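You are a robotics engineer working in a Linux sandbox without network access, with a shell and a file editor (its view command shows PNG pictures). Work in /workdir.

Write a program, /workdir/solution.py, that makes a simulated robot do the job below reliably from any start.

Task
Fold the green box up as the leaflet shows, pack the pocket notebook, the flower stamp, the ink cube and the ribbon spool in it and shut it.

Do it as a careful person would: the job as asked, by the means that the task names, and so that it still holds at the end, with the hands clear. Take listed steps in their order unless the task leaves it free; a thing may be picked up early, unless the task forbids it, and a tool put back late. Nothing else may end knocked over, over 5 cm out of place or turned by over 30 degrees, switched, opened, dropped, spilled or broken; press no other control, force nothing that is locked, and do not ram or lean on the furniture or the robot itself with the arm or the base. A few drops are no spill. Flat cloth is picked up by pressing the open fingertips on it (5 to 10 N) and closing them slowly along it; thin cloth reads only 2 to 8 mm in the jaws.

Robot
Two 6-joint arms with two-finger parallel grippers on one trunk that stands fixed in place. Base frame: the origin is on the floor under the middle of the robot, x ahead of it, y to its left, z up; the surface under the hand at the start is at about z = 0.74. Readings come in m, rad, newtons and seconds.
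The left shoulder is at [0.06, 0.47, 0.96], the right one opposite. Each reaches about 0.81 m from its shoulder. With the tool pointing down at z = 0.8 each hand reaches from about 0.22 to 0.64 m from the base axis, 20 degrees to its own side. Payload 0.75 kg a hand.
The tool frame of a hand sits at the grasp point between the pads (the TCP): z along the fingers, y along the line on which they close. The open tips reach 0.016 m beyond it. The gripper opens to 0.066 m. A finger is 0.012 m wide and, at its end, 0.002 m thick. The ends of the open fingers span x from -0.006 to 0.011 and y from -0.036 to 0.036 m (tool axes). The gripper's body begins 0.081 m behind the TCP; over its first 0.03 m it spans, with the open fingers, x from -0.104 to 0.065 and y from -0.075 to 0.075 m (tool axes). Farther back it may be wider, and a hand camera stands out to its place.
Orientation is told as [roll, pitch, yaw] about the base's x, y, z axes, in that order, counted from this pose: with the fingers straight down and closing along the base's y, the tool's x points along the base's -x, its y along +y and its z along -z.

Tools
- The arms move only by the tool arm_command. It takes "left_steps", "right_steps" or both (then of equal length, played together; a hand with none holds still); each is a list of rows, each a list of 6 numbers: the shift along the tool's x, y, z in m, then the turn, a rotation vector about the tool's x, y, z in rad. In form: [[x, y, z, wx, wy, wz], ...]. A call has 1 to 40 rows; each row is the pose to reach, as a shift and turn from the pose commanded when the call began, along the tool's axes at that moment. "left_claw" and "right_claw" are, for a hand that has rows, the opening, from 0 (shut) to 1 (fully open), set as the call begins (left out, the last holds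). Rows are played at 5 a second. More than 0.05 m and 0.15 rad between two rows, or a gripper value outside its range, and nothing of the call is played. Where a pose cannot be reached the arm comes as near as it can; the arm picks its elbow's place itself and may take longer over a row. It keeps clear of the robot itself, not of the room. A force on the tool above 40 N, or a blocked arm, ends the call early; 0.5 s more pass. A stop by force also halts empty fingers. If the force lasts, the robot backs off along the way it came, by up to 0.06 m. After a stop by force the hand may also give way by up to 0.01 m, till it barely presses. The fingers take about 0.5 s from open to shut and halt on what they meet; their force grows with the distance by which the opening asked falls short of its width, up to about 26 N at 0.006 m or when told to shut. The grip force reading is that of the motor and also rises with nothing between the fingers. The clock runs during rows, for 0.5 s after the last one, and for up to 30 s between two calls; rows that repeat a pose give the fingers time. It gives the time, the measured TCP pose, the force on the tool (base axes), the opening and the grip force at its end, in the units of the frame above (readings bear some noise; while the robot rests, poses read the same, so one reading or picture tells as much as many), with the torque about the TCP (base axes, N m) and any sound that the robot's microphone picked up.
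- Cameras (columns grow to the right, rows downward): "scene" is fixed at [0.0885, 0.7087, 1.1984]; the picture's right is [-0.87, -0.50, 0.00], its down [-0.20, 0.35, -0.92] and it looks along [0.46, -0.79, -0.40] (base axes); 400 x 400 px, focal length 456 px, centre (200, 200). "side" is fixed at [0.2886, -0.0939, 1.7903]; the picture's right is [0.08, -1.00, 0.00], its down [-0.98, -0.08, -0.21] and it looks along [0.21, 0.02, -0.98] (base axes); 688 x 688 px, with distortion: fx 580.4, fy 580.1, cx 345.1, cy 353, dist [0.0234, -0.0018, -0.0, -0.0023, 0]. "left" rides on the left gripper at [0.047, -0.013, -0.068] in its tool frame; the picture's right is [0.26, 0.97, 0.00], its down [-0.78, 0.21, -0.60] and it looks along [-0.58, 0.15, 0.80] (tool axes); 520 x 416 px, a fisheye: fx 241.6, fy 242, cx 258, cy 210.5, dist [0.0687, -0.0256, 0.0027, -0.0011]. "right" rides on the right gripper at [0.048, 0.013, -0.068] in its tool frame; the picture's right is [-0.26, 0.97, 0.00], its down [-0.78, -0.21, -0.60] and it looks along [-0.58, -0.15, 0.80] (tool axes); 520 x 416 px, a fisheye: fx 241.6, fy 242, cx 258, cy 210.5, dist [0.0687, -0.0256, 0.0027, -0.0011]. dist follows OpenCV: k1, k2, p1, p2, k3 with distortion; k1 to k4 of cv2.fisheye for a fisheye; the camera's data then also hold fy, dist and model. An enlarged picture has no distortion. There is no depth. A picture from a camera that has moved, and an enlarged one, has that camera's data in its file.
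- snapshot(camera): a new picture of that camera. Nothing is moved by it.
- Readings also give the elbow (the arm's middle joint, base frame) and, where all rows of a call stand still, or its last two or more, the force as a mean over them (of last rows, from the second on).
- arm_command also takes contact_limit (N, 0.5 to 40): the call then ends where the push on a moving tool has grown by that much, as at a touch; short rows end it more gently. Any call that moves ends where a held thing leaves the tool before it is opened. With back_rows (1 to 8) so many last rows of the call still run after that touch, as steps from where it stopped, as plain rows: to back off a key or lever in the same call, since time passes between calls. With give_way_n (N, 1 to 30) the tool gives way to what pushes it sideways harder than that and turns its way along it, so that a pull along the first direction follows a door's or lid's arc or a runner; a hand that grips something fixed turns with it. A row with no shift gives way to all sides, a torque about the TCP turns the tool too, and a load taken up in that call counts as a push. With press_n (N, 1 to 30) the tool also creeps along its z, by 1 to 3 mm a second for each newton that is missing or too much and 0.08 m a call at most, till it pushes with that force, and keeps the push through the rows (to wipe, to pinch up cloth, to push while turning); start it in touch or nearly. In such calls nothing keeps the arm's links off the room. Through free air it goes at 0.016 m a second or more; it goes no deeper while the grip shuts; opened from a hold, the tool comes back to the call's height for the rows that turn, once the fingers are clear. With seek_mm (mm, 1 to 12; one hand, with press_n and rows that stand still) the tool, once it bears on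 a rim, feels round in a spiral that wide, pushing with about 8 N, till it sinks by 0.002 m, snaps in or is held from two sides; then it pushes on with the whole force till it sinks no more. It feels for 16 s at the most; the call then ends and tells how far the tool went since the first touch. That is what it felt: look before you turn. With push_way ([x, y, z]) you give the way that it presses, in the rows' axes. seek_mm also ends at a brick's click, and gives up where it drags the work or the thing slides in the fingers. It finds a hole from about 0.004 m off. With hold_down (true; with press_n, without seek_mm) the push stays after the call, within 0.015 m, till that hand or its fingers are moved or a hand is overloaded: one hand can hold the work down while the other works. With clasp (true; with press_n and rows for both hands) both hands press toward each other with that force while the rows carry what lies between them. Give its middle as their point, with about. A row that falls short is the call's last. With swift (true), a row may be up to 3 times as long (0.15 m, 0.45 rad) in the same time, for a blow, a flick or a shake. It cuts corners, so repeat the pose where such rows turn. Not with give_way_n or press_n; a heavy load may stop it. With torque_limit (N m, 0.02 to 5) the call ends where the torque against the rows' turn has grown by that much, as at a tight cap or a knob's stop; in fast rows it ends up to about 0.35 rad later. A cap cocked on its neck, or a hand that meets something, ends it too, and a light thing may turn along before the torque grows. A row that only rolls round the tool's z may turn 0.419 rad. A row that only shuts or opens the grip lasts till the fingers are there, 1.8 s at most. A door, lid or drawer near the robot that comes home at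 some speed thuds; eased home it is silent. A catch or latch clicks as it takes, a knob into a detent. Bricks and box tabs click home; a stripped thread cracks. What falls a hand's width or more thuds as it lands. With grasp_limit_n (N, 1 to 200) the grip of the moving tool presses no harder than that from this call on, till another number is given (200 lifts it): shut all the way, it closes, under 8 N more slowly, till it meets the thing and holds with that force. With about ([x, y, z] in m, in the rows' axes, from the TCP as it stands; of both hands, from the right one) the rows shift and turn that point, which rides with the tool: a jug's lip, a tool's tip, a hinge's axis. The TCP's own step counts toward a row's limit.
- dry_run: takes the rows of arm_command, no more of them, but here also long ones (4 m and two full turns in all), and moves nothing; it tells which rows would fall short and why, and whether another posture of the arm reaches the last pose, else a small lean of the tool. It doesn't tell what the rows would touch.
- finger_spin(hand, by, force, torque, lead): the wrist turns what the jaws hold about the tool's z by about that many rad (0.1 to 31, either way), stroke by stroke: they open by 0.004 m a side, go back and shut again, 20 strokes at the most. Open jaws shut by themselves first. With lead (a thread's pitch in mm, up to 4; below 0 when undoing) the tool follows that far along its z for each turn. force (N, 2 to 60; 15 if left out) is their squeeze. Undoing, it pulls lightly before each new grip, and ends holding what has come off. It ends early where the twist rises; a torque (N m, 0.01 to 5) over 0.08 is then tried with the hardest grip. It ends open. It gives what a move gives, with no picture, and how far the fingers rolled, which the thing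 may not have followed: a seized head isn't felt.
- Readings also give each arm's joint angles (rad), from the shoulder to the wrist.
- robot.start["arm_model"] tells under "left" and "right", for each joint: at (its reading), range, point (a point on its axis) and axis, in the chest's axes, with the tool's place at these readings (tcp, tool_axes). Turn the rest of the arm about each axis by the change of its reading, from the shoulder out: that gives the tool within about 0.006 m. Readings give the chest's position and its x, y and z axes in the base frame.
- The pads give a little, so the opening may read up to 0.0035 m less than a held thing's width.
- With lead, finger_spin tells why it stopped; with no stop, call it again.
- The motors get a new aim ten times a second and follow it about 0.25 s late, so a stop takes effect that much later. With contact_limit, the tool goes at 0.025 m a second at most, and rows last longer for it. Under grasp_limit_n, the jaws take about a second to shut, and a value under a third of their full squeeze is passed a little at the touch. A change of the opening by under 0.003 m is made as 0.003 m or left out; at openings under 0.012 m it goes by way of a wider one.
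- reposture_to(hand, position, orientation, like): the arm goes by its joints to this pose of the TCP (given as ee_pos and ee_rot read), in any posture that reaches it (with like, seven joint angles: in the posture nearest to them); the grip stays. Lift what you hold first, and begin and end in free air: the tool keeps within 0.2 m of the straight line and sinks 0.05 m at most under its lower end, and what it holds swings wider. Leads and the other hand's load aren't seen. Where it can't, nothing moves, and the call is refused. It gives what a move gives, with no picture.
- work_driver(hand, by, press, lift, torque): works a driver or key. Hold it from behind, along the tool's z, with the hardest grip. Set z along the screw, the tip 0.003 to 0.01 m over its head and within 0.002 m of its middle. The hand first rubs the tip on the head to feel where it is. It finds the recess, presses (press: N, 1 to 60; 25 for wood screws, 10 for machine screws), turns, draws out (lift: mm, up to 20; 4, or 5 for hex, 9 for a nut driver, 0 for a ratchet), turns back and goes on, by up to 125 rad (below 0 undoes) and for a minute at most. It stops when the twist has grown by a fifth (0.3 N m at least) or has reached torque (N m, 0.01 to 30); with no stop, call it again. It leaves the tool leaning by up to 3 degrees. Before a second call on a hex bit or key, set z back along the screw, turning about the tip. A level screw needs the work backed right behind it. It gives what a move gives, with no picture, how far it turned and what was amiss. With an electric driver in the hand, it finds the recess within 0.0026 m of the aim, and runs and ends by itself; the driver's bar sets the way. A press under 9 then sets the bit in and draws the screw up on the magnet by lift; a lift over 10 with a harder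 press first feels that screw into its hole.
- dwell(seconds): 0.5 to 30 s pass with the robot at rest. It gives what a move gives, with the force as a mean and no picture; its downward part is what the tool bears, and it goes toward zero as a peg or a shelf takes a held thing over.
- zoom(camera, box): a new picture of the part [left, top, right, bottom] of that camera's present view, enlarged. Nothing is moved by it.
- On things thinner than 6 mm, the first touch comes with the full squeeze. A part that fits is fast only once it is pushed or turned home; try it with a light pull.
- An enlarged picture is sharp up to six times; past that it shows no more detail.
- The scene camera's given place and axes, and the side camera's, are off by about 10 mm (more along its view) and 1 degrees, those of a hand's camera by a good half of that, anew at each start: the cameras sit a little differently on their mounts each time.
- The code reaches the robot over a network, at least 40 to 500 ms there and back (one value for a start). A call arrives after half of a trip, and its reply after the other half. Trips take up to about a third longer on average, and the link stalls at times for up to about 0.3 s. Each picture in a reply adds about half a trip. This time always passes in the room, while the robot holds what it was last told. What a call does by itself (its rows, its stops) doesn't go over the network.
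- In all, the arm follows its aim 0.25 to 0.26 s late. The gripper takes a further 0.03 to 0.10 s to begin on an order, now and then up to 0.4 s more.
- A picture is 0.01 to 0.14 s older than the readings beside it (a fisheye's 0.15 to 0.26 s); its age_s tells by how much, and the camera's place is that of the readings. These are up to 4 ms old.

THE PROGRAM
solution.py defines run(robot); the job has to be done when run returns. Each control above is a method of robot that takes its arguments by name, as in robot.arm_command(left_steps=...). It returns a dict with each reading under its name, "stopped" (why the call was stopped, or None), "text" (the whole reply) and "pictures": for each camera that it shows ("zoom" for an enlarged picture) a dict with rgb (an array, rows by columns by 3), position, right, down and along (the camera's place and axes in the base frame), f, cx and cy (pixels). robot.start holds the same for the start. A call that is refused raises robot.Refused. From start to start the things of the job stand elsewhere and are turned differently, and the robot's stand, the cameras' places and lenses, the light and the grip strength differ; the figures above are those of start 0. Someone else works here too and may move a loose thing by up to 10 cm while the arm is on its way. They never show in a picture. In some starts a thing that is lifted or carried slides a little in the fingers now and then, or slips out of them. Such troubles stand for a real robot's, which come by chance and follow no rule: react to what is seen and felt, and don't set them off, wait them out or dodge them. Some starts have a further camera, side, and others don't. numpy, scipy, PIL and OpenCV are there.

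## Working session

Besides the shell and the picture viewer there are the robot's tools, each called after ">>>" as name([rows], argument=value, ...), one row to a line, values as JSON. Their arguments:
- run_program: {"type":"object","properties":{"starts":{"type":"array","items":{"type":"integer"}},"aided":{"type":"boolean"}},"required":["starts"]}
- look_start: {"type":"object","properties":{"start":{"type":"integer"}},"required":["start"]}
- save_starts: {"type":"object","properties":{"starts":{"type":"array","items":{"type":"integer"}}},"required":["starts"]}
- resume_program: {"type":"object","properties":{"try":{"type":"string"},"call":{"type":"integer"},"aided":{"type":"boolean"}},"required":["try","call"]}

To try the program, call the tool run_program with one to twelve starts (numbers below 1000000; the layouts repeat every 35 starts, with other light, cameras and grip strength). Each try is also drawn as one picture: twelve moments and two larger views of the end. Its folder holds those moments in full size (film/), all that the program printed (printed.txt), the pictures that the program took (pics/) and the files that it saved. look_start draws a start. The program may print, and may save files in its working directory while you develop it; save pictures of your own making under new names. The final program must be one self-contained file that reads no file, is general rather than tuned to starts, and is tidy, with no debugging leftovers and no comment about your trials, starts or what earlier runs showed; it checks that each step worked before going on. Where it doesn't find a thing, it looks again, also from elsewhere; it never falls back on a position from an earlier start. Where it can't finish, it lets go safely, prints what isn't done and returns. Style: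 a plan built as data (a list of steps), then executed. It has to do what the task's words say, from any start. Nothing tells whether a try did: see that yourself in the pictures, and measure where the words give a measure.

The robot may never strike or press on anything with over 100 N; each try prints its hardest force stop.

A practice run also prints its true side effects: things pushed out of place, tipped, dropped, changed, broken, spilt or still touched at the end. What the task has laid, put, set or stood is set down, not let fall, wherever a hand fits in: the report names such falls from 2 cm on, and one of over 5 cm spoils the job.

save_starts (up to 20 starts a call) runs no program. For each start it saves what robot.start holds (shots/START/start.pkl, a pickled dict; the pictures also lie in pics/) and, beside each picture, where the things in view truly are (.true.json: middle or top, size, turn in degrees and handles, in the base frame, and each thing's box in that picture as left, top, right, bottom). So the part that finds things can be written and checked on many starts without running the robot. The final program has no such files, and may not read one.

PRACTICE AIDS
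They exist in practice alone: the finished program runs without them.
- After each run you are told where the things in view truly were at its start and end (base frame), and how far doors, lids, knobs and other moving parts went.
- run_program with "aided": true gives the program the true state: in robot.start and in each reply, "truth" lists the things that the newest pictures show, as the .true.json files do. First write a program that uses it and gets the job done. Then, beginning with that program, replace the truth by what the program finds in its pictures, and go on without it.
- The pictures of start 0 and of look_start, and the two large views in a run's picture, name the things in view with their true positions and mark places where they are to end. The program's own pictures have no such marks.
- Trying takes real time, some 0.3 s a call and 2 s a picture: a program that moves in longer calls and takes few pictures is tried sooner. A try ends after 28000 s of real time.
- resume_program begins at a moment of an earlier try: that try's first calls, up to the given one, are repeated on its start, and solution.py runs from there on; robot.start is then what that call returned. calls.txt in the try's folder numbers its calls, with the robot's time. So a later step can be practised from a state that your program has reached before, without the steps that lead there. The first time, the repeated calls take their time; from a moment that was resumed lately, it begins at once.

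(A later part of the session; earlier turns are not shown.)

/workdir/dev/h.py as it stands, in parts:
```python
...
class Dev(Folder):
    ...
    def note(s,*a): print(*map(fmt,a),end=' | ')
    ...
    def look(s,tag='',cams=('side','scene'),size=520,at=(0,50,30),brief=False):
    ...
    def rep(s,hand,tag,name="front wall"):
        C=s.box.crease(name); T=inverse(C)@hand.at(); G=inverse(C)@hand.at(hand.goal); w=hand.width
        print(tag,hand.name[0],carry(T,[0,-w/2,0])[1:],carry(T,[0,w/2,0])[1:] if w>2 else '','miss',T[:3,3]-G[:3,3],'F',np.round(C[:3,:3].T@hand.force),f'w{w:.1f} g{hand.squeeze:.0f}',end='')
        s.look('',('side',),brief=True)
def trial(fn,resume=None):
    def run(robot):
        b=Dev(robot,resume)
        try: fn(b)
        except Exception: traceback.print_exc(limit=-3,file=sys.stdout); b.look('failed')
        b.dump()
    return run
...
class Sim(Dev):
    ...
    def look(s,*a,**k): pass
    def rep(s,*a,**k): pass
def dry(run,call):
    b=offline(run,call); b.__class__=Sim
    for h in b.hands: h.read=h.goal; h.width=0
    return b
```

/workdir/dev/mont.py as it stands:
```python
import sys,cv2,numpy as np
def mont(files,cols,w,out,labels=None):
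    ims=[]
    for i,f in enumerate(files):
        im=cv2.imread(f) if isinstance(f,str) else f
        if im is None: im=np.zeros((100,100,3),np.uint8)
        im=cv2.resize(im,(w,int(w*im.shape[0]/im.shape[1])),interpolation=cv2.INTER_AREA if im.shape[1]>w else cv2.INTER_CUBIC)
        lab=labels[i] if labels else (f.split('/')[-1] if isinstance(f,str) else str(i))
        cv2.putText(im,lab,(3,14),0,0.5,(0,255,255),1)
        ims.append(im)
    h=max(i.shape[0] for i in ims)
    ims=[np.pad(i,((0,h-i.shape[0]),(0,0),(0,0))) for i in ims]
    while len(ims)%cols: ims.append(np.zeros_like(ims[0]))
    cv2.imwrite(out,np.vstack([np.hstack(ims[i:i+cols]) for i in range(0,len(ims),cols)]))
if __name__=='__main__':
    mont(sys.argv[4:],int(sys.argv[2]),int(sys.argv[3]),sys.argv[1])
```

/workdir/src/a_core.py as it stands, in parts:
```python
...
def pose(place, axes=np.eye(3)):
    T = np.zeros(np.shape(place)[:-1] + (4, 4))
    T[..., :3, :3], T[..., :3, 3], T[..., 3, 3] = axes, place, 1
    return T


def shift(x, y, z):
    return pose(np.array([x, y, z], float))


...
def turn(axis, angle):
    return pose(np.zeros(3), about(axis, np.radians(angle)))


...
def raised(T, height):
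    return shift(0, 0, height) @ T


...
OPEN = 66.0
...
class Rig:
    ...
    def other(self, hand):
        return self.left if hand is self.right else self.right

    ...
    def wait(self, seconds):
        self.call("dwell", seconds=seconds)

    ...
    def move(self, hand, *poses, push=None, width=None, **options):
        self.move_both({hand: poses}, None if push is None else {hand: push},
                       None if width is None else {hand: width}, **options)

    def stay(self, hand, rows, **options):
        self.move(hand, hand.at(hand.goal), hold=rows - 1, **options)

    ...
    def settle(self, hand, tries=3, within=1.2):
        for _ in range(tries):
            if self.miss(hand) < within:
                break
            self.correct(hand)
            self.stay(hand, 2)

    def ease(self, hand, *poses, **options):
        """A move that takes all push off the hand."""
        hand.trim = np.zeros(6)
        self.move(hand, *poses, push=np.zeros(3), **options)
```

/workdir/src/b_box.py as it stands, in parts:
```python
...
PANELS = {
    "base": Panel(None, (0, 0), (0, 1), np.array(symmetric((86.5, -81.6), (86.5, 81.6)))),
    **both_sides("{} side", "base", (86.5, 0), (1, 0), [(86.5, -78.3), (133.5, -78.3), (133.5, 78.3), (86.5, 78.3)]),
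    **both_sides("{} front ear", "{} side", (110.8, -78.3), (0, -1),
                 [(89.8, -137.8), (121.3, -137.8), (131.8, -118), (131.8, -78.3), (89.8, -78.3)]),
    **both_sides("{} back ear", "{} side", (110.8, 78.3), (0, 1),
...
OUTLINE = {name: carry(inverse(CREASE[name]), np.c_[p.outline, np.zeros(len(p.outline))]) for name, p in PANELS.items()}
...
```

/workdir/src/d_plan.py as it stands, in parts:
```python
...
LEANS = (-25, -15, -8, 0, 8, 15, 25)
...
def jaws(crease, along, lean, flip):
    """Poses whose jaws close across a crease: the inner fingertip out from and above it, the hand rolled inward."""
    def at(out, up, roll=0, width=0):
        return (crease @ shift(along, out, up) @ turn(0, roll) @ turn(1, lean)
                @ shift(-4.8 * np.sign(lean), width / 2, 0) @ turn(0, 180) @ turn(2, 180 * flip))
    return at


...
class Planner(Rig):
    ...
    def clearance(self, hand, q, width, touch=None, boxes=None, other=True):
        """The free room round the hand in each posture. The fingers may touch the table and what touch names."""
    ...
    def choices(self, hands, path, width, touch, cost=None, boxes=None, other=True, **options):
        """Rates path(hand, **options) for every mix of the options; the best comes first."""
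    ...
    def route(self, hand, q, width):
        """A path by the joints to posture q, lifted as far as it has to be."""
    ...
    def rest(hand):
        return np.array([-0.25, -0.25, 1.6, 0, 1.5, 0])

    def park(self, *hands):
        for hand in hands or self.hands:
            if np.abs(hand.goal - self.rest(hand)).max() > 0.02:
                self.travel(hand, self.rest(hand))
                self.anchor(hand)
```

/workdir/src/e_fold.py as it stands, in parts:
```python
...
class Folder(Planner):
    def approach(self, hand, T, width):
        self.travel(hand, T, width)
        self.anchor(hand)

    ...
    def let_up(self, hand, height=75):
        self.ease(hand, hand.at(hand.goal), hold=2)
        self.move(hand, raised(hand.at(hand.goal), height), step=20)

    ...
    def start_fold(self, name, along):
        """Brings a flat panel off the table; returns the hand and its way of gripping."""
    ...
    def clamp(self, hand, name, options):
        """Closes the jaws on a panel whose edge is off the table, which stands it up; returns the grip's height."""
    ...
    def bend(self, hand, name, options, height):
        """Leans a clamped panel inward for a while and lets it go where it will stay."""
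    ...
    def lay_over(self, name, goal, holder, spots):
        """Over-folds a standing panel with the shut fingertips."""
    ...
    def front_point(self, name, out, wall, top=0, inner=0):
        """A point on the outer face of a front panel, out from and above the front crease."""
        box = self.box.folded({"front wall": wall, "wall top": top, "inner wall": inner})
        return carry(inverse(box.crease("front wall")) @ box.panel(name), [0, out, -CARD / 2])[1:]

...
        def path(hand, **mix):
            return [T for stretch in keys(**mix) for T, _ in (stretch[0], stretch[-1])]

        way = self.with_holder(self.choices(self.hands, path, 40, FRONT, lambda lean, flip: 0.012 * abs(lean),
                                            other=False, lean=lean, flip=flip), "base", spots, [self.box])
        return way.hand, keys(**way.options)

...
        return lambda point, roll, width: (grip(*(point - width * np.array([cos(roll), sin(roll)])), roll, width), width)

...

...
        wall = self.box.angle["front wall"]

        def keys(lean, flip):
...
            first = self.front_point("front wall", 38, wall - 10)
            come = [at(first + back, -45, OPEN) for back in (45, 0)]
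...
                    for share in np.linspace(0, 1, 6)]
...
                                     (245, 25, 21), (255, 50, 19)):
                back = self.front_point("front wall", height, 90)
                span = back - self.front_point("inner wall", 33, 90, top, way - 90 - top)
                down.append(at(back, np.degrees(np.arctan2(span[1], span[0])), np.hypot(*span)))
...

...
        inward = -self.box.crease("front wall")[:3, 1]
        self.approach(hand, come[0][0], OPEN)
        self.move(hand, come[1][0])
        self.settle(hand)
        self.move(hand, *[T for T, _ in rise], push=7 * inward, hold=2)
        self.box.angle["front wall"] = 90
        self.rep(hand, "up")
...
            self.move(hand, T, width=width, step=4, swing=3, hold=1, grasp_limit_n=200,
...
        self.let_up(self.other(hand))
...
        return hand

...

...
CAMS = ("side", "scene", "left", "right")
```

```bash
cd /workdir; ls runs | tail -2; python3 - <<'E'
s=open('src/e_fold.py').read()
a=s.index('    def roll_front'); b=s.index('CAMS = ')
new='''    def roll_front(self, along, lean, flip, spots):
        """Backs the front wall with one finger, rolls the inner wall down with the other and clamps the two."""
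        wall = self.box.angle["front wall"]

        def keys(lean, flip):
            at = self.outer_finger(lean, flip, along)
            first = self.front_point("front wall", 38, wall - 10)
            come = [at(first + back, -45, OPEN) for back in (45, 0)]
            rise = [at(self.front_point("front wall", 38 - 4 * share, wall + share * (90 - wall)), -45 - 17 * share, OPEN)
                    for share in np.linspace(0, 1, 6)]
            down = [at(self.front_point("front wall", 30, 90), -56, width) for width in (66, 60, 54)]
            for way, top, height in ((160, 8, 30), (180, 12, 30), (200, 16, 29), (215, 18, 27), (230, 18, 24),
                                     (245, 25, 21), (255, 50, 19)):
                back = self.front_point("front wall", height, 90)
                span = back - self.front_point("inner wall", 33, 90, top, way - 90 - top)
                down.append(at(back, np.degrees(np.arctan2(span[1], span[0])), np.hypot(*span)))
            return come, rise, down + [at(self.front_point("front wall", 19, 90), 0, 9)]

        hand, (come, rise, down) = self.front_way(keys, spots, lean=[lean], flip=[flip])
        inward = -self.box.crease("front wall")[:3, 1]
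        self.approach(hand, come[0][0], OPEN)
        self.move(hand, come[1][0])
        self.settle(hand)
        self.move(hand, *[T for T, _ in rise], push=7 * inward, hold=2)
        self.box.angle["front wall"] = 90
        self.rep(hand, "up")
        for (T, _), (_, width) in zip(down[1:], down):
            self.move(hand, T, width=width, step=4, swing=3, hold=1, grasp_limit_n=200,
                      push=(2 + 5 * np.clip(width / 20 - 1, 0, 1)) * inward - 8 * (width < 46) * Z)
        self.rep(hand, "down")
        self.stay(hand, 5, width=0, push=-12 * Z)
        self.wait(4)
        self.rep(hand, "shut")
        self.let_up(self.other(hand))
        self.look("clamped")
        return hand

    def lock_front(self, clamp):
        """Presses on the clamped wall's top with the flank of the other hand's finger till the tabs click home."""
        hand, crease = self.other(clamp), self.box.crease("front wall")

        def path(hand, along, lean, swing, flip):
            T = crease @ shift(along, 3, 49.5) @ turn(2, swing) @ turn(0, lean) @ turn(0, 180) @ turn(2, 180 * flip)
            return [raised(T, 40), T]

        way = self.choices([hand], path, 0, FRONT, lambda along, lean, swing, flip: 0.02 * (68 - lean),
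                           along=(-60, -45, -30, 30, 45, 60), lean=(55, 60, 65), swing=(-20, -10, 0, 10, 20), flip=(0, 1))[0]
        self.note(way)
        above, down = path(hand, **way.options)
        back = pose(-70 * crease[:3, 1]) @ above
        self.approach(hand, raised(back, 30), 0)
        self.move(hand, back, pose(-20 * crease[:3, 1]) @ raised(down, 22), raised(down, 12))
        self.settle(hand)
        self.look("above", CAMS)
        self.move(hand, down, step=2, push=-3 * Z)
        for force in (10, 18, 26, 32, 37):
            self.stay(hand, 4, push=-force * Z)
            self.rep(hand, force)
        self.look("pressed", CAMS)
        self.wait(3)
        self.ease(hand, down, hold=2)
        self.move(hand, raised(down, 15), back, raised(back, 30))
        self.ease(clamp, clamp.at(clamp.goal), width=OPEN, hold=3)
        self.look("free", CAMS)


FRONT = ["front wall", "wall top", "inner wall", "left front ear", "right front ear", "base"]
'''
s=s[:a]+new+s[b:]
s=s.replace('''    def front_way(self, keys, spots):
        touch = ["front wall", "wall top", "inner wall", "left front ear", "right front ear", "base"]

''','''    def front_way(self, keys, spots, lean=LEANS, flip=(0, 1)):
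''').replace("self.choices(self.hands, path, 40, touch, lambda lean, flip: 0.012 * abs(lean),\n                                            other=False, lean=LEANS, flip=(0, 1))","self.choices(self.hands, path, 40, FRONT, lambda lean, flip: 0.012 * abs(lean),\n                                            other=False, lean=lean, flip=flip)")
s=s.replace('''    def outer_finger(self, lean, flip):
        grip = jaws(self.box.crease("front wall"), 0, lean, flip)''','''    def outer_finger(self, lean, flip, along=0):
        grip = jaws(self.box.crease("front wall"), along, lean, flip)''')
open('src/e_fold.py','w').write(s)
E
cat > /tmp/t.py <<'E'
import sys
sys.path.insert(0,'/workdir/dev')
from h import *
for al,ln,fl in itertools.product((-45,45),(0,8,15,-8,-15),(0,1)):
    b=dry(51,295); b.let_up(b.left)
    print(al,ln,fl,end=' ')
    try: b.lock_front(b.roll_front(al,ln,fl,[(-al*0.8,y) for y in (20,45,65)])); print()
    except Trouble as e: print(e)
E
python3 /tmp/t.py | cut -c1-250
```

```text
058_start0
059_start0
-45 0 0 pair r 0.96 {'lean': 0, 'flip': 0} l 0.22 {'spot': (36.0, 65), 'lean': 30, 'spin': 90, 'bearing': 30} 31.2 | l 0.08 {'along': 60, 'lean': 65, 'swing': 0, 'flip': 1} | 
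-45 0 1 no posture reaches the work
-45 8 0 pair r 0.71 {'lean': 8, 'flip': 0} l 0.22 {'spot': (36.0, 65), 'lean': 30, 'spin': 90, 'bearing': 30} 25.1 | l -0.01 {'along': 45, 'lean': 65, 'swing': 10, 'flip': 1} | 
-45 8 1 no posture reaches the work
-45 15 0 pair r 0.43 {'lean': 15, 'flip': 0} l 0.43 {'spot': (36.0, 45), 'lean': 30, 'spin': 90, 'bearing': 0} 25.9 | no posture reaches the work
-45 15 1 no posture reaches the work
-45 -8 0 pair r 0.90 {'lean': -8, 'flip': 0} l 0.51 {'spot': (36.0, 20), 'lean': 30, 'spin': 45, 'bearing': -30} 21.4 | l 0.39 {'along': 60, 'lean': 65, 'swing': 0, 'flip': 1} | 
-45 -8 1 no posture reaches the work
-45 -15 0 pair r 0.77 {'lean': -15, 'flip': 0} l 0.43 {'spot': (36.0, 45), 'lean': 30, 'spin': 90, 'bearing': 0} 23.2 | l 0.47 {'along': 45, 'lean': 65, 'swing': 0, 'flip': 1} | 
-45 -15 1 no posture reaches the work
45 0 0 pair r 0.65 {'lean': 0, 'flip': 0} l 0.31 {'spot': (-36.0, 20), 'lean': 30, 'spin': 315, 'bearing': -30} 19.9 | no posture reaches the work
45 0 1 no posture reaches the work
45 8 0 pair r 0.78 {'lean': 8, 'flip': 0} l 0.79 {'spot': (-36.0, 20), 'lean': 30, 'spin': 180, 'bearing': -30} 12.5 | no posture reaches the work
45 8 1 no posture reaches the work
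45 15 0 no posture reaches the work
45 15 1 no posture reaches the work
45 -8 0 pair r -0.02 {'lean': -8, 'flip': 0} l 0.31 {'spot': (-36.0, 20), 'lean': 30, 'spin': 315, 'bearing': -30} 19.6 | no posture reaches the work
45 -8 1 no posture reaches the work
45 -15 0 no posture reaches the work
45 -15 1 no posture reaches the work
```

```bash
cd /workdir; cat > solution.py <<'E'
import sys
sys.path.insert(0,'/workdir/dev')
from h import *
def go(b):
    b.let_up(b.left); b.lock_front(b.roll_front(-45,-15,0,[(36,y) for y in (20,45,65)]))
run=trial(go,(51,295))
E
```

```text
(no output)
```

>>> resume_program(try="051_start0", call=295, aided=true)

```text
start 0: the program ran to its end; ended at 613 s after 58 calls; force stops 1, the hardest at 40 N; side effects: kit box front is still touched; kit box inner is still touched; picture: runs/060_start0/film.png
truly, at the start (base frame, m): green box middle [0.487, -0.109, 0.741], turned -1.0 degrees; pocket notebook middle [0.627, 0.297, 0.748], turned -35.0 degrees; green box inside top [0.487, -0.107, 0.743], turned -1.0 degrees; flower stamp middle [0.43, 0.277, 0.75], turned 10.0 degrees; ink cube middle [0.37, -0.438, 0.75], turned -88.0 degrees; ribbon spool middle [0.558, -0.429, 0.749], turned -169.0 degrees; green box left front ear middle [0.376, -0.215, 0.741], turned to -0.0 degrees (shut 90.0, open 0.0); green box left side middle [0.377, -0.108, 0.741], turned to 0.0 degrees (shut 90.0, open 0.0); green box front wall middle [0.486, -0.214, 0.741], turned to -0.0 degrees (shut 90.0, open 0.0); green box wall top middle [0.486, -0.241, 0.741], turned to -0.0 degrees (shut 90.0, open 0.0); green box inner wall middle [0.485, -0.268, 0.741], turned to 0.0 degrees (shut 90.0, open 0.0); green box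 left lid wing middle [0.39, 0.101, 0.741], turned to 0.0 degrees (shut 90.0, open 0.0); green box left back ear middle [0.379, -0.003, 0.741], turned to 0.0 degrees (shut 90.0, open 0.0); green box back wall middle [0.489, -0.004, 0.741], turned to -0.0 degrees (shut 90.0, open 0.0); green box right front ear middle [0.596, -0.218, 0.741], turned to -0.0 degrees (shut 90.0, open 0.0); green box lid middle [0.49, 0.096, 0.741], turned to 0.0 degrees (shut 90.0, open 0.0)
truly, at the end (base frame, m): green box middle [0.383, -0.097, 0.742], turned 0.0 degrees; pocket notebook middle [0.627, 0.297, 0.748], turned -35.0 degrees; green box inside top [0.383, -0.095, 0.744], turned 0.0 degrees; flower stamp middle [0.43, 0.277, 0.75], turned 10.0 degrees; ink cube middle [0.37, -0.438, 0.75], turned -88.0 degrees; ribbon spool middle [0.558, -0.429, 0.749], turned -169.0 degrees; green box right front ear middle [0.442, -0.175, 0.766], turned to 90.0 degrees (shut 90.0, open 0.0); green box left front ear middle [0.326, -0.176, 0.766], turned to 90.0 degrees (shut 90.0, open 0.0); green box wall top middle [0.384, -0.175, 0.79], turned to 60.7 degrees (shut 90.0, open 0.0); green box inner wall middle [0.384, -0.172, 0.769], turned to 118.8 degrees (shut 90.0, open 0.0); green box front wall middle [0.384, -0.178, 0.765], turned to 90.5 degrees (shut 90.0, open 0.0); green box left side middle [0.296, -0.098, 0.766], turned to 88.1 degrees (shut 90.0, open 0.0); green box right side middle [0.471, -0.096, 0.766], turned to 88.1 degrees (shut 90.0, open 0.0); green box left back ear middle [0.322, -0.017, 0.767], turned to 84.4 degrees (shut 90.0, open 0.0); green box right back ear middle [0.444, -0.016, 0.767], turned to 84.7 degrees (shut 90.0, open 0.0); green box back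 wall middle [0.383, 0.008, 0.743], turned to -0.5 degrees (shut 90.0, open 0.0)
truly, parts that move: green box left front ear turns from 90 (shut) to 0 (open) degrees: -0 at the start, -0 to 90.1 on the way, 90 at the end; green box left side turns from 90 (shut) to 0 (open) degrees: 0 at the start, 0 to 88.1 on the way, 88.1 at the end; green box front wall turns from 90 (shut) to 0 (open) degrees: -0 at the start, -0 to 90.6 on the way, 90.5 at the end; green box wall top turns from 90 (shut) to 0 (open) degrees: -0 at the start, -0 to 60.8 on the way, 60.7 at the end; green box inner wall turns from 90 (shut) to 0 (open) degrees: 0 at the start, 0 to 128.8 on the way, 118.8 at the end; green box left lid wing turns from 90 (shut) to 0 (open) degrees: 0 at the start, 0 to 0 on the way, 0 at the end; green box left back ear turns from 90 (shut) to 0 (open) degrees: 0 at the start, 0 to 84.4 on the way, 84.4 at the end; green box back wall turns from 90 (shut) to 0 (open) degrees: -0 at the start, -0.8 to 0.2 on the way, -0.5 at the end
pair r 0.77 {'lean': -15, 'flip': 0} l 0.43 {'spot': (36, 45), 'lean': 30, 'spin': 90, 'bearing': 0} 23.2 | up r [ 1.8 36.2] [-29.   94.5] miss [-0.5 -0.7  1.6] F [3. 5. 3.] w66.0 g0 [313] [378.1 -97.1] lfe=90 rfe=90

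  TEXT 320 ['stopped in row 2 (right hand): the held thing left the tool; the commanded pose is now the measured one']
down r [-0.1 27. ] [-18.9  27.3] miss [-1.3 -6.9  6.9] F [10.  5.  4.] w18.8 g11 [325] [382.5 -96.8] iw=129 wt=24
shut r [ 0.  25.1] [-8.  25.1] miss [-2.4 -2.2  4.9] F [-2. -1.  8.] w8.0 g26 [328] [383.8 -95.9] iw=121 ls=88 rs=88 wt=58

 [332] clamped [383.8 -95.9] 0.0 tilt 0 rfe=90 wt=59 iw=121 fw=91 rs=88 lfe=90 rbe=85 lbe=84 ls=88
l 0.36 {'along': 60, 'lean': 65, 'swing': 0, 'flip': 1} | 
 [343] above [383.8 -96. ] 0.0 tilt 0 rfe=90 lfe=90 wt=60 iw=120 fw=90 ls=88 rs=88 lbe=84 rbe=85
10 l [ 1.9 52.3]  miss [-4.7 -1.   2.8] F [ 2. -5. 11.] w0.0 g20 [346] [383.6 -96.6] 
18 l [ 1.2 51.9]  miss [-5.1 -0.8  2.4] F [ 0. -3. 19.] w0.0 g20 [348] [383.6 -96.6] 
26 l [ 1.4 51.5]  miss [-5.3 -0.6  2. ] F [ 4. -8. 33.] w0.0 g20 [350] [383.6 -96.6] 

  TEXT 351 ['stopped in row 4 (left hand): the force on the tool passed its limit at 40 N (the readings are from after the stop); the commanded pose is now the measured one']
Traceback (most recent call last):
  File "/workdir/dev/h.py", line 32, in play
    def play(s,*a,**k): super().play(*a,**k); s.keep()
                        ~~~~~~~~~~~~^^^^^^^^
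  File "a_core.py", line 262, in play
  File "a_core.py", line 289, in send
h.Trouble: the arm stopped in row 4 (left hand): the force on the tool passed its limit at 40 N (the readings are from after the stop); the commanded pose is now the measured one

 [353] failed [383.5 -96.8] 0.5 tilt 0 rfe=90 lfe=90 wt=61 iw=119 fw=90 ls=88 rs=88 lbe=84 rbe=85
```

```bash
cd /workdir; python3 - <<'E'
import glob,sys,cv2
sys.path.insert(0,'/workdir/dev')
from mont import mont
f=sorted(glob.glob('/workdir/runs/060_start0/pics/*.png')); i=[k for k,x in enumerate(f) if 'left' in x]
g=sorted(glob.glob('/workdir/runs/059_start0/pics/*.png')); j=[k for k,x in enumerate(g) if 'left' in x]
mont(f[i[-1]-1:i[-1]+2]+[f[-1]]+g[j[-1]-1:j[-1]]+g[j[-1]+1:j[-1]+2],3,600,'/tmp/m.png')
E
```

```text
(no output)
```

View /tmp/m.png

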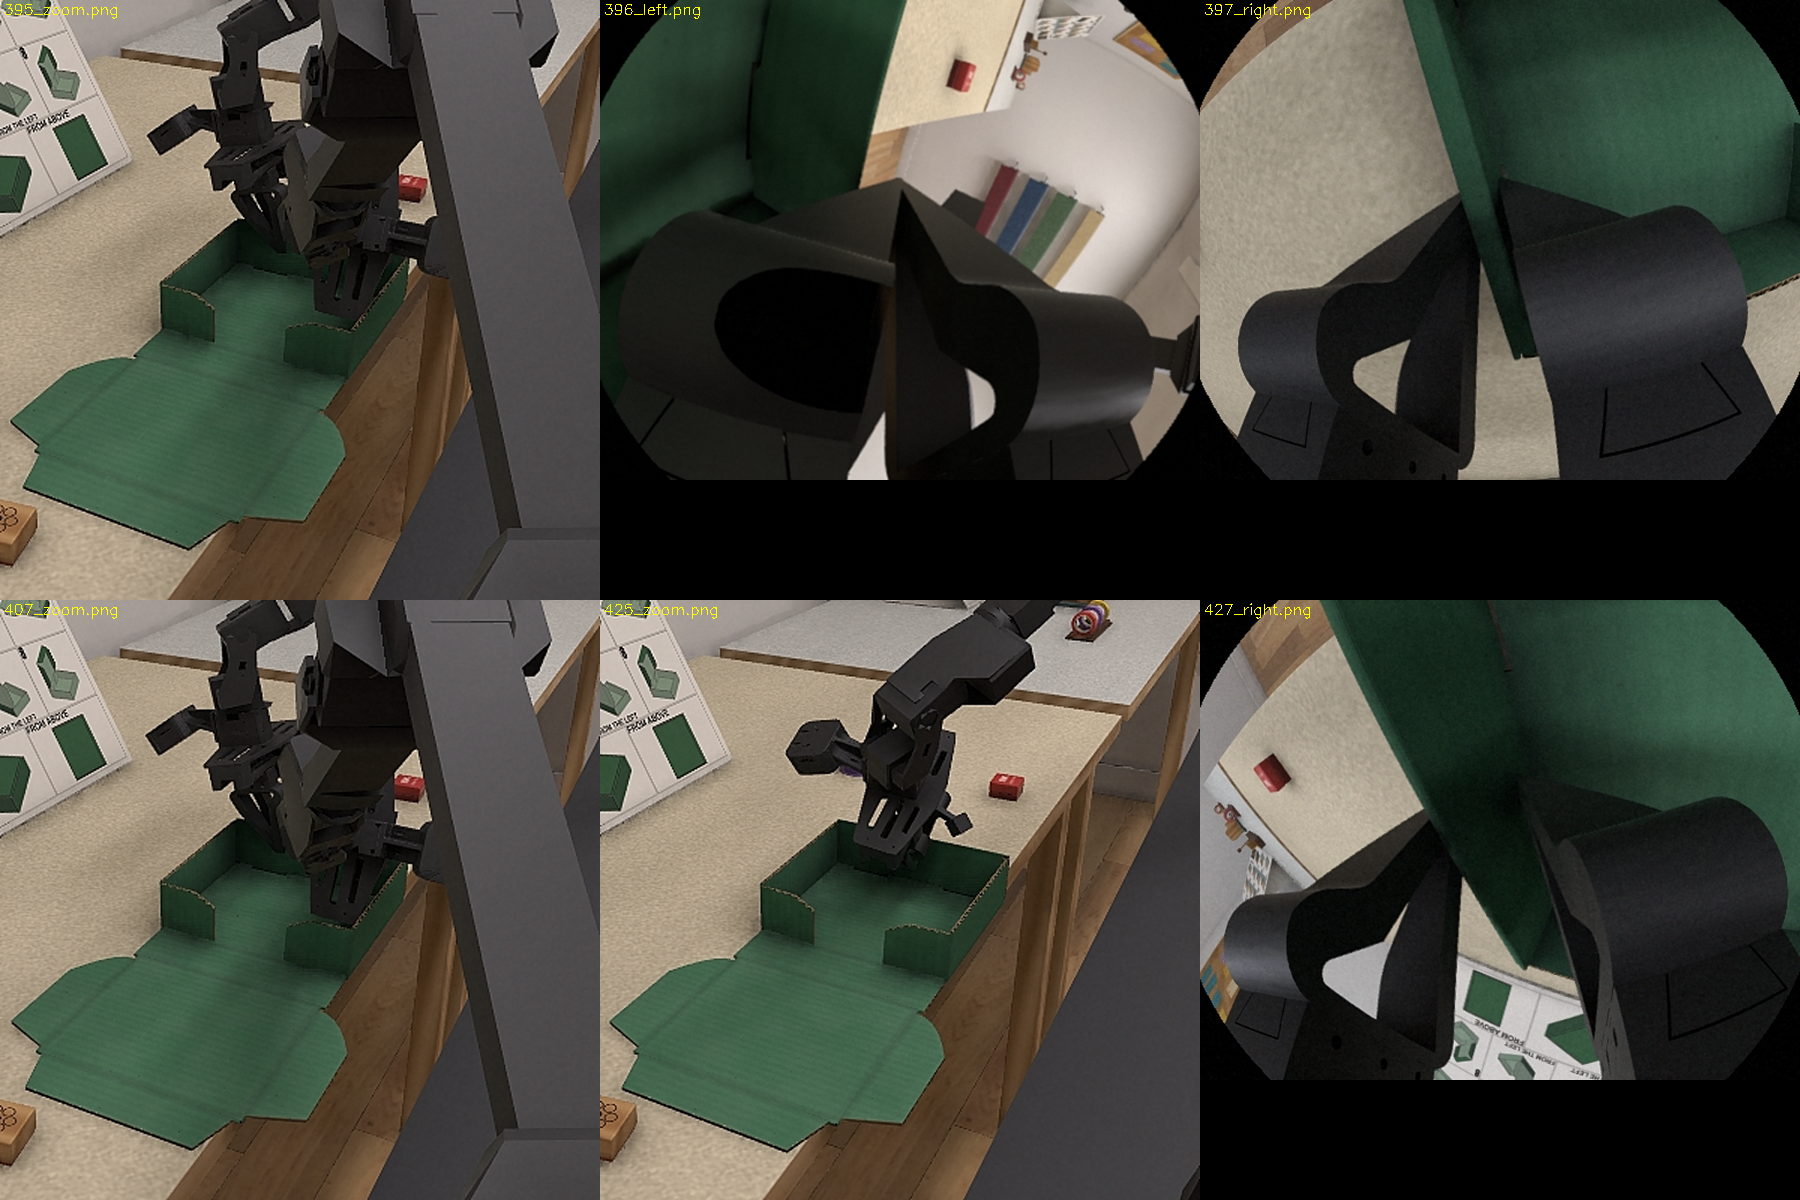

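```bash
cd /workdir; cat > solution.py <<'E'
import sys
sys.path.insert(0,'/workdir/dev')
from h import *
def go(b):
    L,R=b.hands
    grip=jaws(b.box.crease("front wall"),-45,-15,0)
    b.move(R,grip(-10,12,0,12),width=12,step=3,hold=3,push=-6*Z); b.rep(R,'low')
    b.stay(R,6,width=0,grasp_limit_n=7); b.rep(R,'7N')
    down=raised(L.at(L.goal),-12)
    b.move(L, down, step=2, push=-3 * Z)
    for force in (10, 18, 25,29):
        b.stay(L, 4, push=-force * Z); b.rep(L, force)
    b.wait(3); b.rep(R,'')
    b.stay(R,4,width=14,grasp_limit_n=200); b.rep(R,'open')
    b.look('',('left','right'))
    b.stay(R,6,width=0); b.rep(R,'shut')
    b.look('',('left','right'))
run=trial(go,(60,343))
E
```

```text
(no output)
```

>>> resume_program(try="060_start0", call=343, aided=true)

```text
start 0: the program ran to its end; ended at 625 s after 23 calls; force stops 0; side effects: kit box front is still touched; kit box roll is still touched; kit box inner is still touched; kit box left side is still touched; picture: runs/061_start0/film.png
truly, at the start (base frame, m): green box middle [0.487, -0.109, 0.741], turned -1.0 degrees; pocket notebook middle [0.627, 0.297, 0.748], turned -35.0 degrees; green box inside top [0.487, -0.107, 0.743], turned -1.0 degrees; flower stamp middle [0.43, 0.277, 0.75], turned 10.0 degrees; ink cube middle [0.37, -0.438, 0.75], turned -88.0 degrees; ribbon spool middle [0.558, -0.429, 0.749], turned -169.0 degrees; green box left front ear middle [0.376, -0.215, 0.741], turned to -0.0 degrees (shut 90.0, open 0.0); green box left side middle [0.377, -0.108, 0.741], turned to 0.0 degrees (shut 90.0, open 0.0); green box front wall middle [0.486, -0.214, 0.741], turned to -0.0 degrees (shut 90.0, open 0.0); green box wall top middle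 [0.486, -0.241, 0.741], turned to -0.0 degrees (shut 90.0, open 0.0); green box inner wall middle [0.485, -0.268, 0.741], turned to 0.0 degrees (shut 90.0, open 0.0); green box left lid wing middle [0.39, 0.101, 0.741], turned to 0.0 degrees (shut 90.0, open 0.0); green box left back ear middle [0.379, -0.003, 0.741], turned to 0.0 degrees (shut 90.0, open 0.0); green box back wall middle [0.489, -0.004, 0.741], turned to -0.0 degrees (shut 90.0, open 0.0); green box right front ear middle [0.596, -0.218, 0.741], turned to -0.0 degrees (shut 90.0, open 0.0); green box lid middle [0.49, 0.096, 0.741], turned to 0.0 degrees (shut 90.0, open 0.0)
truly, at the end (base frame, m): green box middle [0.384, -0.096, 0.742], turned 4.0 degrees; pocket notebook middle [0.627, 0.297, 0.748], turned -35.0 degrees; green box inside top [0.384, -0.094, 0.743], turned 4.0 degrees; flower stamp middle [0.43, 0.277, 0.75], turned 10.0 degrees; ink cube middle [0.37, -0.438, 0.75], turned -88.0 degrees; ribbon spool middle [0.558, -0.429, 0.749], turned -169.0 degrees; green box right front ear middle [0.447, -0.17, 0.765], turned to 89.6 degrees (shut 90.0, open 0.0); green box left front ear middle [0.332, -0.178, 0.765], turned to 89.6 degrees (shut 90.0, open 0.0); green box front wall middle [0.389, -0.177, 0.765], turned to 89.9 degrees (shut 90.0, open 0.0); green box inner wall middle [0.389, -0.171, 0.765], turned to 91.0 degrees (shut 90.0, open 0.0); green box wall top middle [0.389, -0.174, 0.789], turned to 89.6 degrees (shut 90.0, open 0.0); green box left side middle [0.297, -0.101, 0.765], turned to 89.2 degrees (shut 90.0, open 0.0); green box right side middle [0.471, -0.09, 0.765], turned to 89.2 degrees (shut 90.0, open 0.0); green box left back ear middle [0.319, -0.019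, 0.765], turned to 84.4 degrees (shut 90.0, open 0.0); green box right back ear middle [0.439, -0.011, 0.765], turned to 84.6 degrees (shut 90.0, open 0.0); green box back wall middle [0.377, 0.009, 0.742], turned to -0.1 degrees (shut 90.0, open 0.0)
truly, parts that move: green box left front ear turns from 90 (shut) to 0 (open) degrees: -0 at the start, -0 to 90.1 on the way, 89.6 at the end; green box left side turns from 90 (shut) to 0 (open) degrees: 0 at the start, 0 to 89.2 on the way, 89.2 at the end; green box front wall turns from 90 (shut) to 0 (open) degrees: -0 at the start, -0 to 90.6 on the way, 89.9 at the end; green box wall top turns from 90 (shut) to 0 (open) degrees: -0 at the start, -0 to 89.6 on the way, 89.6 at the end; green box inner wall turns from 90 (shut) to 0 (open) degrees: 0 at the start, 0 to 128.8 on the way, 91 at the end; green box left lid wing turns from 90 (shut) to 0 (open) degrees: 0 at the start, 0 to 0 on the way, 0 at the end; green box left back ear turns from 90 (shut) to 0 (open) degrees: 0 at the start, 0 to 84.4 on the way, 84.4 at the end; green box back wall turns from 90 (shut) to 0 (open) degrees: -0 at the start, -1.2 to 0.2 on the way, -0.1 at the end
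low r [-1.  22.3] [-12.6  22.3] miss [-0.4 -2.8  9. ] F [11.  6.  7.] w11.6 g4 [345] [384.5 -95.6] iw=121 wt=52
7N r [ 0.  21.8] [-9.6 21.8] miss [-1.2 -2.9  8.5] F [12.  7.  6.] w9.6 g7 [347] [384.6 -94.8] wt=56
10 l [ 2.1 52.7]  miss [-3.3  0.6  3.2] F [ 1. -5. 12.] w0.0 g20 [350] [384.2 -95.9] bw=-1 iw=120 wt=59
18 l [-0.5 51.8]  miss [-3.2  0.4  2.3] F [ 0. -2. 20.] w0.0 g20 [352] [384.2 -95.7] iw=117 wt=63
25 l [-0.4 50.2]  miss [-3.3  0.2  0.7] F [ 0. -0. 29.] w0.0 g21 [354] [384.2 -95.8] iw=104 wt=76

  TEXT 355 ['heard: click, click']
29 l [-1.1 48.7]  miss [-3.4 -0.4 -0.8] F [ 2. -4. 34.] w0.0 g21 [356] [384.2 -95.6] bw=-0 iw=92 wt=89
 r [ 1.2 19. ] [-8.4 19. ] miss [-2.5 -2.3  5.8] F [5. 4. 3.] w9.6 g7 [358] [384.  -95.5] iw=91
open r [ 4.9 19. ] [-9.5 19. ] miss [-3.2 -1.2  5.8] F [9. 5. 2.] w14.4 g0 [360] [384.  -95.5] 

 [362]  [384.  -95.5] 3.6 tilt 0 rfe=90 lfe=90 fw=90 iw=91 wt=89 ls=89 rs=89 lbe=84 rbe=85
shut r [ 1.4 19.1] [-7.4 19.1] miss [-3.4 -1.9  5.8] F [3. 3. 3.] w8.8 g26 [364] [384.  -95.6] 

 [366]  [384.  -95.6] 3.6 tilt 0 rfe=90 lfe=90 fw=90 iw=91 wt=90 ls=89 rs=89 lbe=84 rbe=85
```

```bash
cd /workdir; cat > solution.py <<'E'
import sys
sys.path.insert(0,'/workdir/dev')
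from h import *
def go(b):
    L,R=b.hands; C=b.box.crease("front wall")
    b.ease(L,L.at(L.goal),hold=2); T=raised(L.at(L.goal),18); b.move(L,T,pose(-70*C[:3,1]+25*Z)@T,pose(-70*C[:3,1]+60*Z)@T)
    b.ease(R,R.at(R.goal),width=30,hold=2); b.let_up(R); b.look('free'); b.park()
    for name,along,goal,spots in (("lid flap",(-30,0,30),100,[(x,y) for x in (-30,0,30) for y in (15,40,65)]),
        ("right lid wing",(0,15,30),95,[(x,y) for x in (-50,-25,0) for y in (15,45,75)]),
        ("left lid wing",(0,-15,-30),95,[(x,y) for x in (50,25,0) for y in (15,45,75)])):
        if name!="lid flap": along=[-a for a in along]
        hand,opt=b.start_fold(name,along); h=b.clamp(hand,name,opt); b.bend(hand,name,opt,h); b.look(name)
        b.lay_over(name,goal,"lid",spots)
    b.park(); b.look('done')
run=trial(go,(61,366))
if __name__=='__main__':
    b=dry(61,366)
    def look(name='',*a,**k):
        if name in PANELS and b.box.angle[name]<20: b.box.angle[name]=25
    b.look=look; b.pinch=lambda *a:None; go(b)
E
python3 solution.py | tr '|' '\n' | grep -v lag | cut -c1-200; python3 - <<'E'
import sys
sys.path.insert(0,'/workdir/dev')
from h import *
for n in ("right lid wing","left lid wing"): print(OUTLINE[n][:,:2].T)
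E
```

```text
start l 1.00 {'along': 0, 'lean': 0, 'flip': 0} 
 clamp 0 
 pair l 1.00 {'along': 0, 'lean': 0, 'spin': 225} r 0.92 {'spot': (-30, 15), 'lean': 20, 'spin': 45, 'bearing': 0} 25.5 
 start l 1.00 {'along': 0, 'lean': 0, 'flip': 1} 
 clamp 0 
 pair l 0.96 {'along': -20, 'lean': 0, 'spin': 45} r 0.92 {'spot': (-50, 15), 'lean': 20, 'spin': 90, 'bearing': -30} 30.0 
 start l 0.12 {'along': 0, 'lean': 0, 'flip': 1} 
 clamp 0 
 pair l -0.09 {'along': 20, 'lean': 0, 'spin': 270} r 0.65 {'spot': (50, 15), 'lean': 30, 'spin': 0, 'bearing': 30} 31.5 
 
[[ 70.   68.3  63.5  54.8  42.   27.  -55.  -70.3]
 [  0.    7.4  15.2  23.3  31.4  39.2  39.2   0. ]]
[[ 70.3  55.  -27.  -42.  -54.8 -63.5 -68.3 -70. ]
 [  0.   39.2  39.2  31.4  23.3  15.2   7.4   0. ]]
```

>>> resume_program(try="061_start0", call=366, aided=true)

```text
start 0: the program ran to its end; ended at 628 s after 4 calls; force stops 1, the hardest at 40 N; side effects: kit box front is still touched; kit box roll is still touched; kit box inner is still touched; picture: runs/062_start0/film.png
truly, at the start (base frame, m): green box middle [0.487, -0.109, 0.741], turned -1.0 degrees; pocket notebook middle [0.627, 0.297, 0.748], turned -35.0 degrees; green box inside top [0.487, -0.107, 0.743], turned -1.0 degrees; flower stamp middle [0.43, 0.277, 0.75], turned 10.0 degrees; ink cube middle [0.37, -0.438, 0.75], turned -88.0 degrees; ribbon spool middle [0.558, -0.429, 0.749], turned -169.0 degrees; green box left front ear middle [0.376, -0.215, 0.741], turned to -0.0 degrees (shut 90.0, open 0.0); green box left side middle [0.377, -0.108, 0.741], turned to 0.0 degrees (shut 90.0, open 0.0); green box front wall middle [0.486, -0.214, 0.741], turned to -0.0 degrees (shut 90.0, open 0.0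); green box wall top middle [0.486, -0.241, 0.741], turned to -0.0 degrees (shut 90.0, open 0.0); green box inner wall middle [0.485, -0.268, 0.741], turned to 0.0 degrees (shut 90.0, open 0.0); green box left lid wing middle [0.39, 0.101, 0.741], turned to 0.0 degrees (shut 90.0, open 0.0); green box left back ear middle [0.379, -0.003, 0.741], turned to 0.0 degrees (shut 90.0, open 0.0); green box back wall middle [0.489, -0.004, 0.741], turned to -0.0 degrees (shut 90.0, open 0.0); green box right front ear middle [0.596, -0.218, 0.741], turned to -0.0 degrees (shut 90.0, open 0.0); green box lid middle [0.49, 0.096, 0.741], turned to 0.0 degrees (shut 90.0, open 0.0)
truly, at the end (base frame, m): green box middle [0.362, -0.065, 0.745], turned 1.0 degrees; pocket notebook middle [0.627, 0.297, 0.748], turned -35.0 degrees; green box inside top [0.362, -0.063, 0.746], turned 1.0 degrees; flower stamp middle [0.43, 0.28, 0.75], turned 6.0 degrees; ink cube middle [0.37, -0.438, 0.75], turned -88.0 degrees; ribbon spool middle [0.558, -0.429, 0.749], turned -169.0 degrees; green box left front ear middle [0.308, -0.144, 0.771], turned to 89.6 degrees (shut 90.0, open 0.0); green box inner wall middle [0.365, -0.14, 0.769], turned to 91.0 degrees (shut 90.0, open 0.0); green box front wall middle [0.365, -0.146, 0.768], turned to 89.7 degrees (shut 90.0, open 0.0); green box wall top middle [0.366, -0.143, 0.792], turned to 89.6 degrees (shut 90.0, open 0.0); green box left side middle [0.276, -0.067, 0.772], turned to 89.2 degrees (shut 90.0, open 0.0); green box right side middle [0.45, -0.062, 0.765], turned to 89.2 degrees (shut 90.0, open 0.0); green box left back ear middle [0.301, 0.015, 0.771], turned to 84.4 degrees (shut 90.0, open 0.0); green box right back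 ear middle [0.422, 0.018, 0.766], turned to 84.6 degrees (shut 90.0, open 0.0); green box back wall middle [0.36, 0.041, 0.745], turned to 0.4 degrees (shut 90.0, open 0.0); green box left lid wing middle [0.257, 0.141, 0.749], turned to 0.1 degrees (shut 90.0, open 0.0)
truly, parts that move: green box left front ear turns from 90 (shut) to 0 (open) degrees: -0 at the start, -0 to 90 on the way, 89.6 at the end; green box left side turns from 90 (shut) to 0 (open) degrees: 0 at the start, 0 to 89.2 on the way, 89.2 at the end; green box front wall turns from 90 (shut) to 0 (open) degrees: -0 at the start, -0 to 90.5 on the way, 89.7 at the end; green box wall top turns from 90 (shut) to 0 (open) degrees: -0 at the start, -0 to 89.6 on the way, 89.6 at the end; green box inner wall turns from 90 (shut) to 0 (open) degrees: 0 at the start, 0 to 120.9 on the way, 91 at the end; green box left lid wing turns from 90 (shut) to 0 (open) degrees: 0 at the start, 0 to 0.1 on the way, 0.1 at the end; green box left back ear turns from 90 (shut) to 0 (open) degrees: 0 at the start, 0 to 84.4 on the way, 84.4 at the end; green box back wall turns from 90 (shut) to 0 (open) degrees: -0 at the start, -1.2 to 0.4 on the way, 0.4 at the end

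  TEXT 368 ['stopped in row 7 (left hand): the force on the tool passed its limit at 40 N (the readings are from after the stop); the commanded pose is now the measured one']
Traceback (most recent call last):
  File "/workdir/dev/h.py", line 32, in play
    def play(s,*a,**k): super().play(*a,**k); s.keep()
                        ~~~~~~~~~~~~^^^^^^^^
  File "a_core.py", line 262, in play
  File "a_core.py", line 289, in send
h.Trouble: the arm stopped in row 7 (left hand): the force on the tool passed its limit at 40 N (the readings are from after the stop); the commanded pose is now the measured one

 [370] failed [362.6 -64.6] 1.8 tilt 2 lfe=90 iw=91 fw=90 wt=90 ls=89 rs=89 lbe=84 rbe=85
```

```bash
cd /workdir; python3 - <<'E'
s=open('solution.py').read()
s=s.replace("T=raised(L.at(L.goal),18); b.move(L,T,pose(-70*C[:3,1]+25*Z)@T,pose(-70*C[:3,1]+60*Z)@T)","T=raised(L.at(L.goal),30); b.move(L,T); b.park(L)")
open('solution.py','w').write(s)
E
python3 solution.py | tr '|' '\n' | grep -v lag | head -2
```

```text
start l 1.00 {'along': 0, 'lean': 0, 'flip': 0} 
 clamp 0 
```

>>> resume_program(try="061_start0", call=366, aided=true)

```text
start 0: the program ran to its end; ended at 629 s after 5 calls; force stops 1, the hardest at 40 N; side effects: kit box front is still touched; kit box roll is still touched; kit box inner is still touched; picture: runs/063_start0/film.png
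truly, at the start (base frame, m): green box middle [0.487, -0.109, 0.741], turned -1.0 degrees; pocket notebook middle [0.627, 0.297, 0.748], turned -35.0 degrees; green box inside top [0.487, -0.107, 0.743], turned -1.0 degrees; flower stamp middle [0.43, 0.277, 0.75], turned 10.0 degrees; ink cube middle [0.37, -0.438, 0.75], turned -88.0 degrees; ribbon spool middle [0.558, -0.429, 0.749], turned -169.0 degrees; green box left front ear middle [0.376, -0.215, 0.741], turned to -0.0 degrees (shut 90.0, open 0.0); green box left side middle [0.377, -0.108, 0.741], turned to 0.0 degrees (shut 90.0, open 0.0); green box front wall middle [0.486, -0.214, 0.741], turned to -0.0 degrees (shut 90.0, open 0.0); green box wall top middle [0.486, -0.241, 0.741], turned to -0.0 degrees (shut 90.0, open 0.0); green box inner wall middle [0.485, -0.268, 0.741], turned to 0.0 degrees (shut 90.0, open 0.0); green box left lid wing middle [0.39, 0.101, 0.741], turned to 0.0 degrees (shut 90.0, open 0.0); green box left back ear middle [0.379, -0.003, 0.741], turned to 0.0 degrees (shut 90.0, open 0.0); green box back wall middle [0.489, -0.004, 0.741], turned to -0.0 degrees (shut 90.0, open 0.0); green box right front ear middle [0.596, -0.218, 0.741], turned to -0.0 degrees (shut 90.0, open 0.0); green box lid middle [0.49, 0.096, 0.741], turned to 0.0 degrees (shut 90.0, open 0.0)
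truly, at the end (base frame, m): green box middle [0.381, -0.089, 0.742], turned 3.0 degrees; pocket notebook middle [0.627, 0.297, 0.748], turned -35.0 degrees; green box inside top [0.381, -0.087, 0.744], turned 3.0 degrees; flower stamp middle [0.43, 0.277, 0.75], turned 10.0 degrees; ink cube middle [0.37, -0.438, 0.75], turned -88.0 degrees; ribbon spool middle [0.558, -0.429, 0.749], turned -169.0 degrees; green box right front ear middle [0.443, -0.164, 0.766], turned to 89.6 degrees (shut 90.0, open 0.0); green box inner wall middle [0.385, -0.164, 0.766], turned to 91.0 degrees (shut 90.0, open 0.0); green box front wall middle [0.385, -0.171, 0.766], turned to 89.6 degrees (shut 90.0, open 0.0); green box wall top middle [0.385, -0.167, 0.789], turned to 89.6 degrees (shut 90.0, open 0.0); green box left side middle [0.295, -0.093, 0.766], turned to 89.2 degrees (shut 90.0, open 0.0); green box right side middle [0.468, -0.085, 0.765], turned to 89.2 degrees (shut 90.0, open 0.0); green box left back ear middle [0.317, -0.011, 0.766], turned to 84.4 degrees (shut 90.0, open 0.0); green box right back ear middle [0.438, -0.005, 0.765], turned to 84.6 degrees (shut 90.0, open 0.0); green box back wall middle [0.376, 0.016, 0.742], turned to 0.0 degrees (shut 90.0, open 0.0); green box left lid wing middle [0.271, 0.114, 0.743], turned to 0.1 degrees (shut 90.0, open 0.0)
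truly, parts that move: green box left front ear turns from 90 (shut) to 0 (open) degrees: -0 at the start, -0 to 89.6 on the way, 89.6 at the end; green box left side turns from 90 (shut) to 0 (open) degrees: 0 at the start, 0 to 89.2 on the way, 89.2 at the end; green box front wall turns from 90 (shut) to 0 (open) degrees: -0 at the start, -0 to 89.9 on the way, 89.6 at the end; green box wall top turns from 90 (shut) to 0 (open) degrees: -0 at the start, -0 to 89.7 on the way, 89.6 at the end; green box inner wall turns from 90 (shut) to 0 (open) degrees: 0 at the start, 0 to 91 on the way, 91 at the end; green box left lid wing turns from 90 (shut) to 0 (open) degrees: 0 at the start, 0 to 0.1 on the way, 0.1 at the end; green box left back ear turns from 90 (shut) to 0 (open) degrees: 0 at the start, 0 to 84.4 on the way, 84.4 at the end; green box back wall turns from 90 (shut) to 0 (open) degrees: -0 at the start, -0.1 to -0 on the way, 0 at the end

  TEXT 369 ['stopped in row 3 (left hand): the force on the tool passed its limit at 40 N (the readings are from after the stop); the commanded pose is now the measured one']
Traceback (most recent call last):
  File "/workdir/dev/h.py", line 32, in play
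    def play(s,*a,**k): super().play(*a,**k); s.keep()
                        ~~~~~~~~~~~~^^^^^^^^
  File "a_core.py", line 262, in play
  File "a_core.py", line 289, in send
h.Trouble: the arm stopped in row 3 (left hand): the force on the tool passed its limit at 40 N (the readings are from after the stop); the commanded pose is now the measured one

 [371] failed [381.3 -88.8] 2.8 tilt 0 lfe=90 iw=91 fw=90 wt=90 ls=89 rs=89 lbe=84 rbe=85 rfe=90
```

```bash
cd /workdir; cat > /tmp/t.py <<'E'
import sys
sys.path.insert(0,'/workdir/dev')
from h import *
b=dry(61,366); L,R=b.hands; R.width=9
b.move(L,raised(L.at(L.goal),30))
q=np.array([L.goal]+b.route(L,b.rest(L),0))
print(b.clearance(L,q,0)[:8],b.clearance(L,q,0,None,None,False)[:8]); print(L.at(q)[:6,:3,3]); print(np.round(q[:4],2).tolist())
E
python3 /tmp/t.py; P=runs/063_start0/pics; python3 dev/mont.py /tmp/m.png 2 600 $(ls $P/*.png | tail -2)
```

```text
[18.5 27.9 30.7 40.1 52.3 57.4 59.  71.8] [ 18.5  45.7  70.7  90.6 105.8 114.8 128.  145.4]
[[ 323.9 -180.6  820.9]
 [ 316.4 -189.1  868.6]
 [ 338.5 -175.   891.2]
 [ 359.1 -158.7  912.3]
 [ 378.4 -140.3  931.7]
 [ 396.3 -120.   949.6]]
[[1.04, 0.93, 1.28, 1.94, 0.42, 2.62], [1.04, 0.87, 1.28, 1.94, 0.48, 2.62], [0.99, 0.82, 1.3, 1.86, 0.52, 2.51], [0.94, 0.78, 1.31, 1.78, 0.56, 2.41]]
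```

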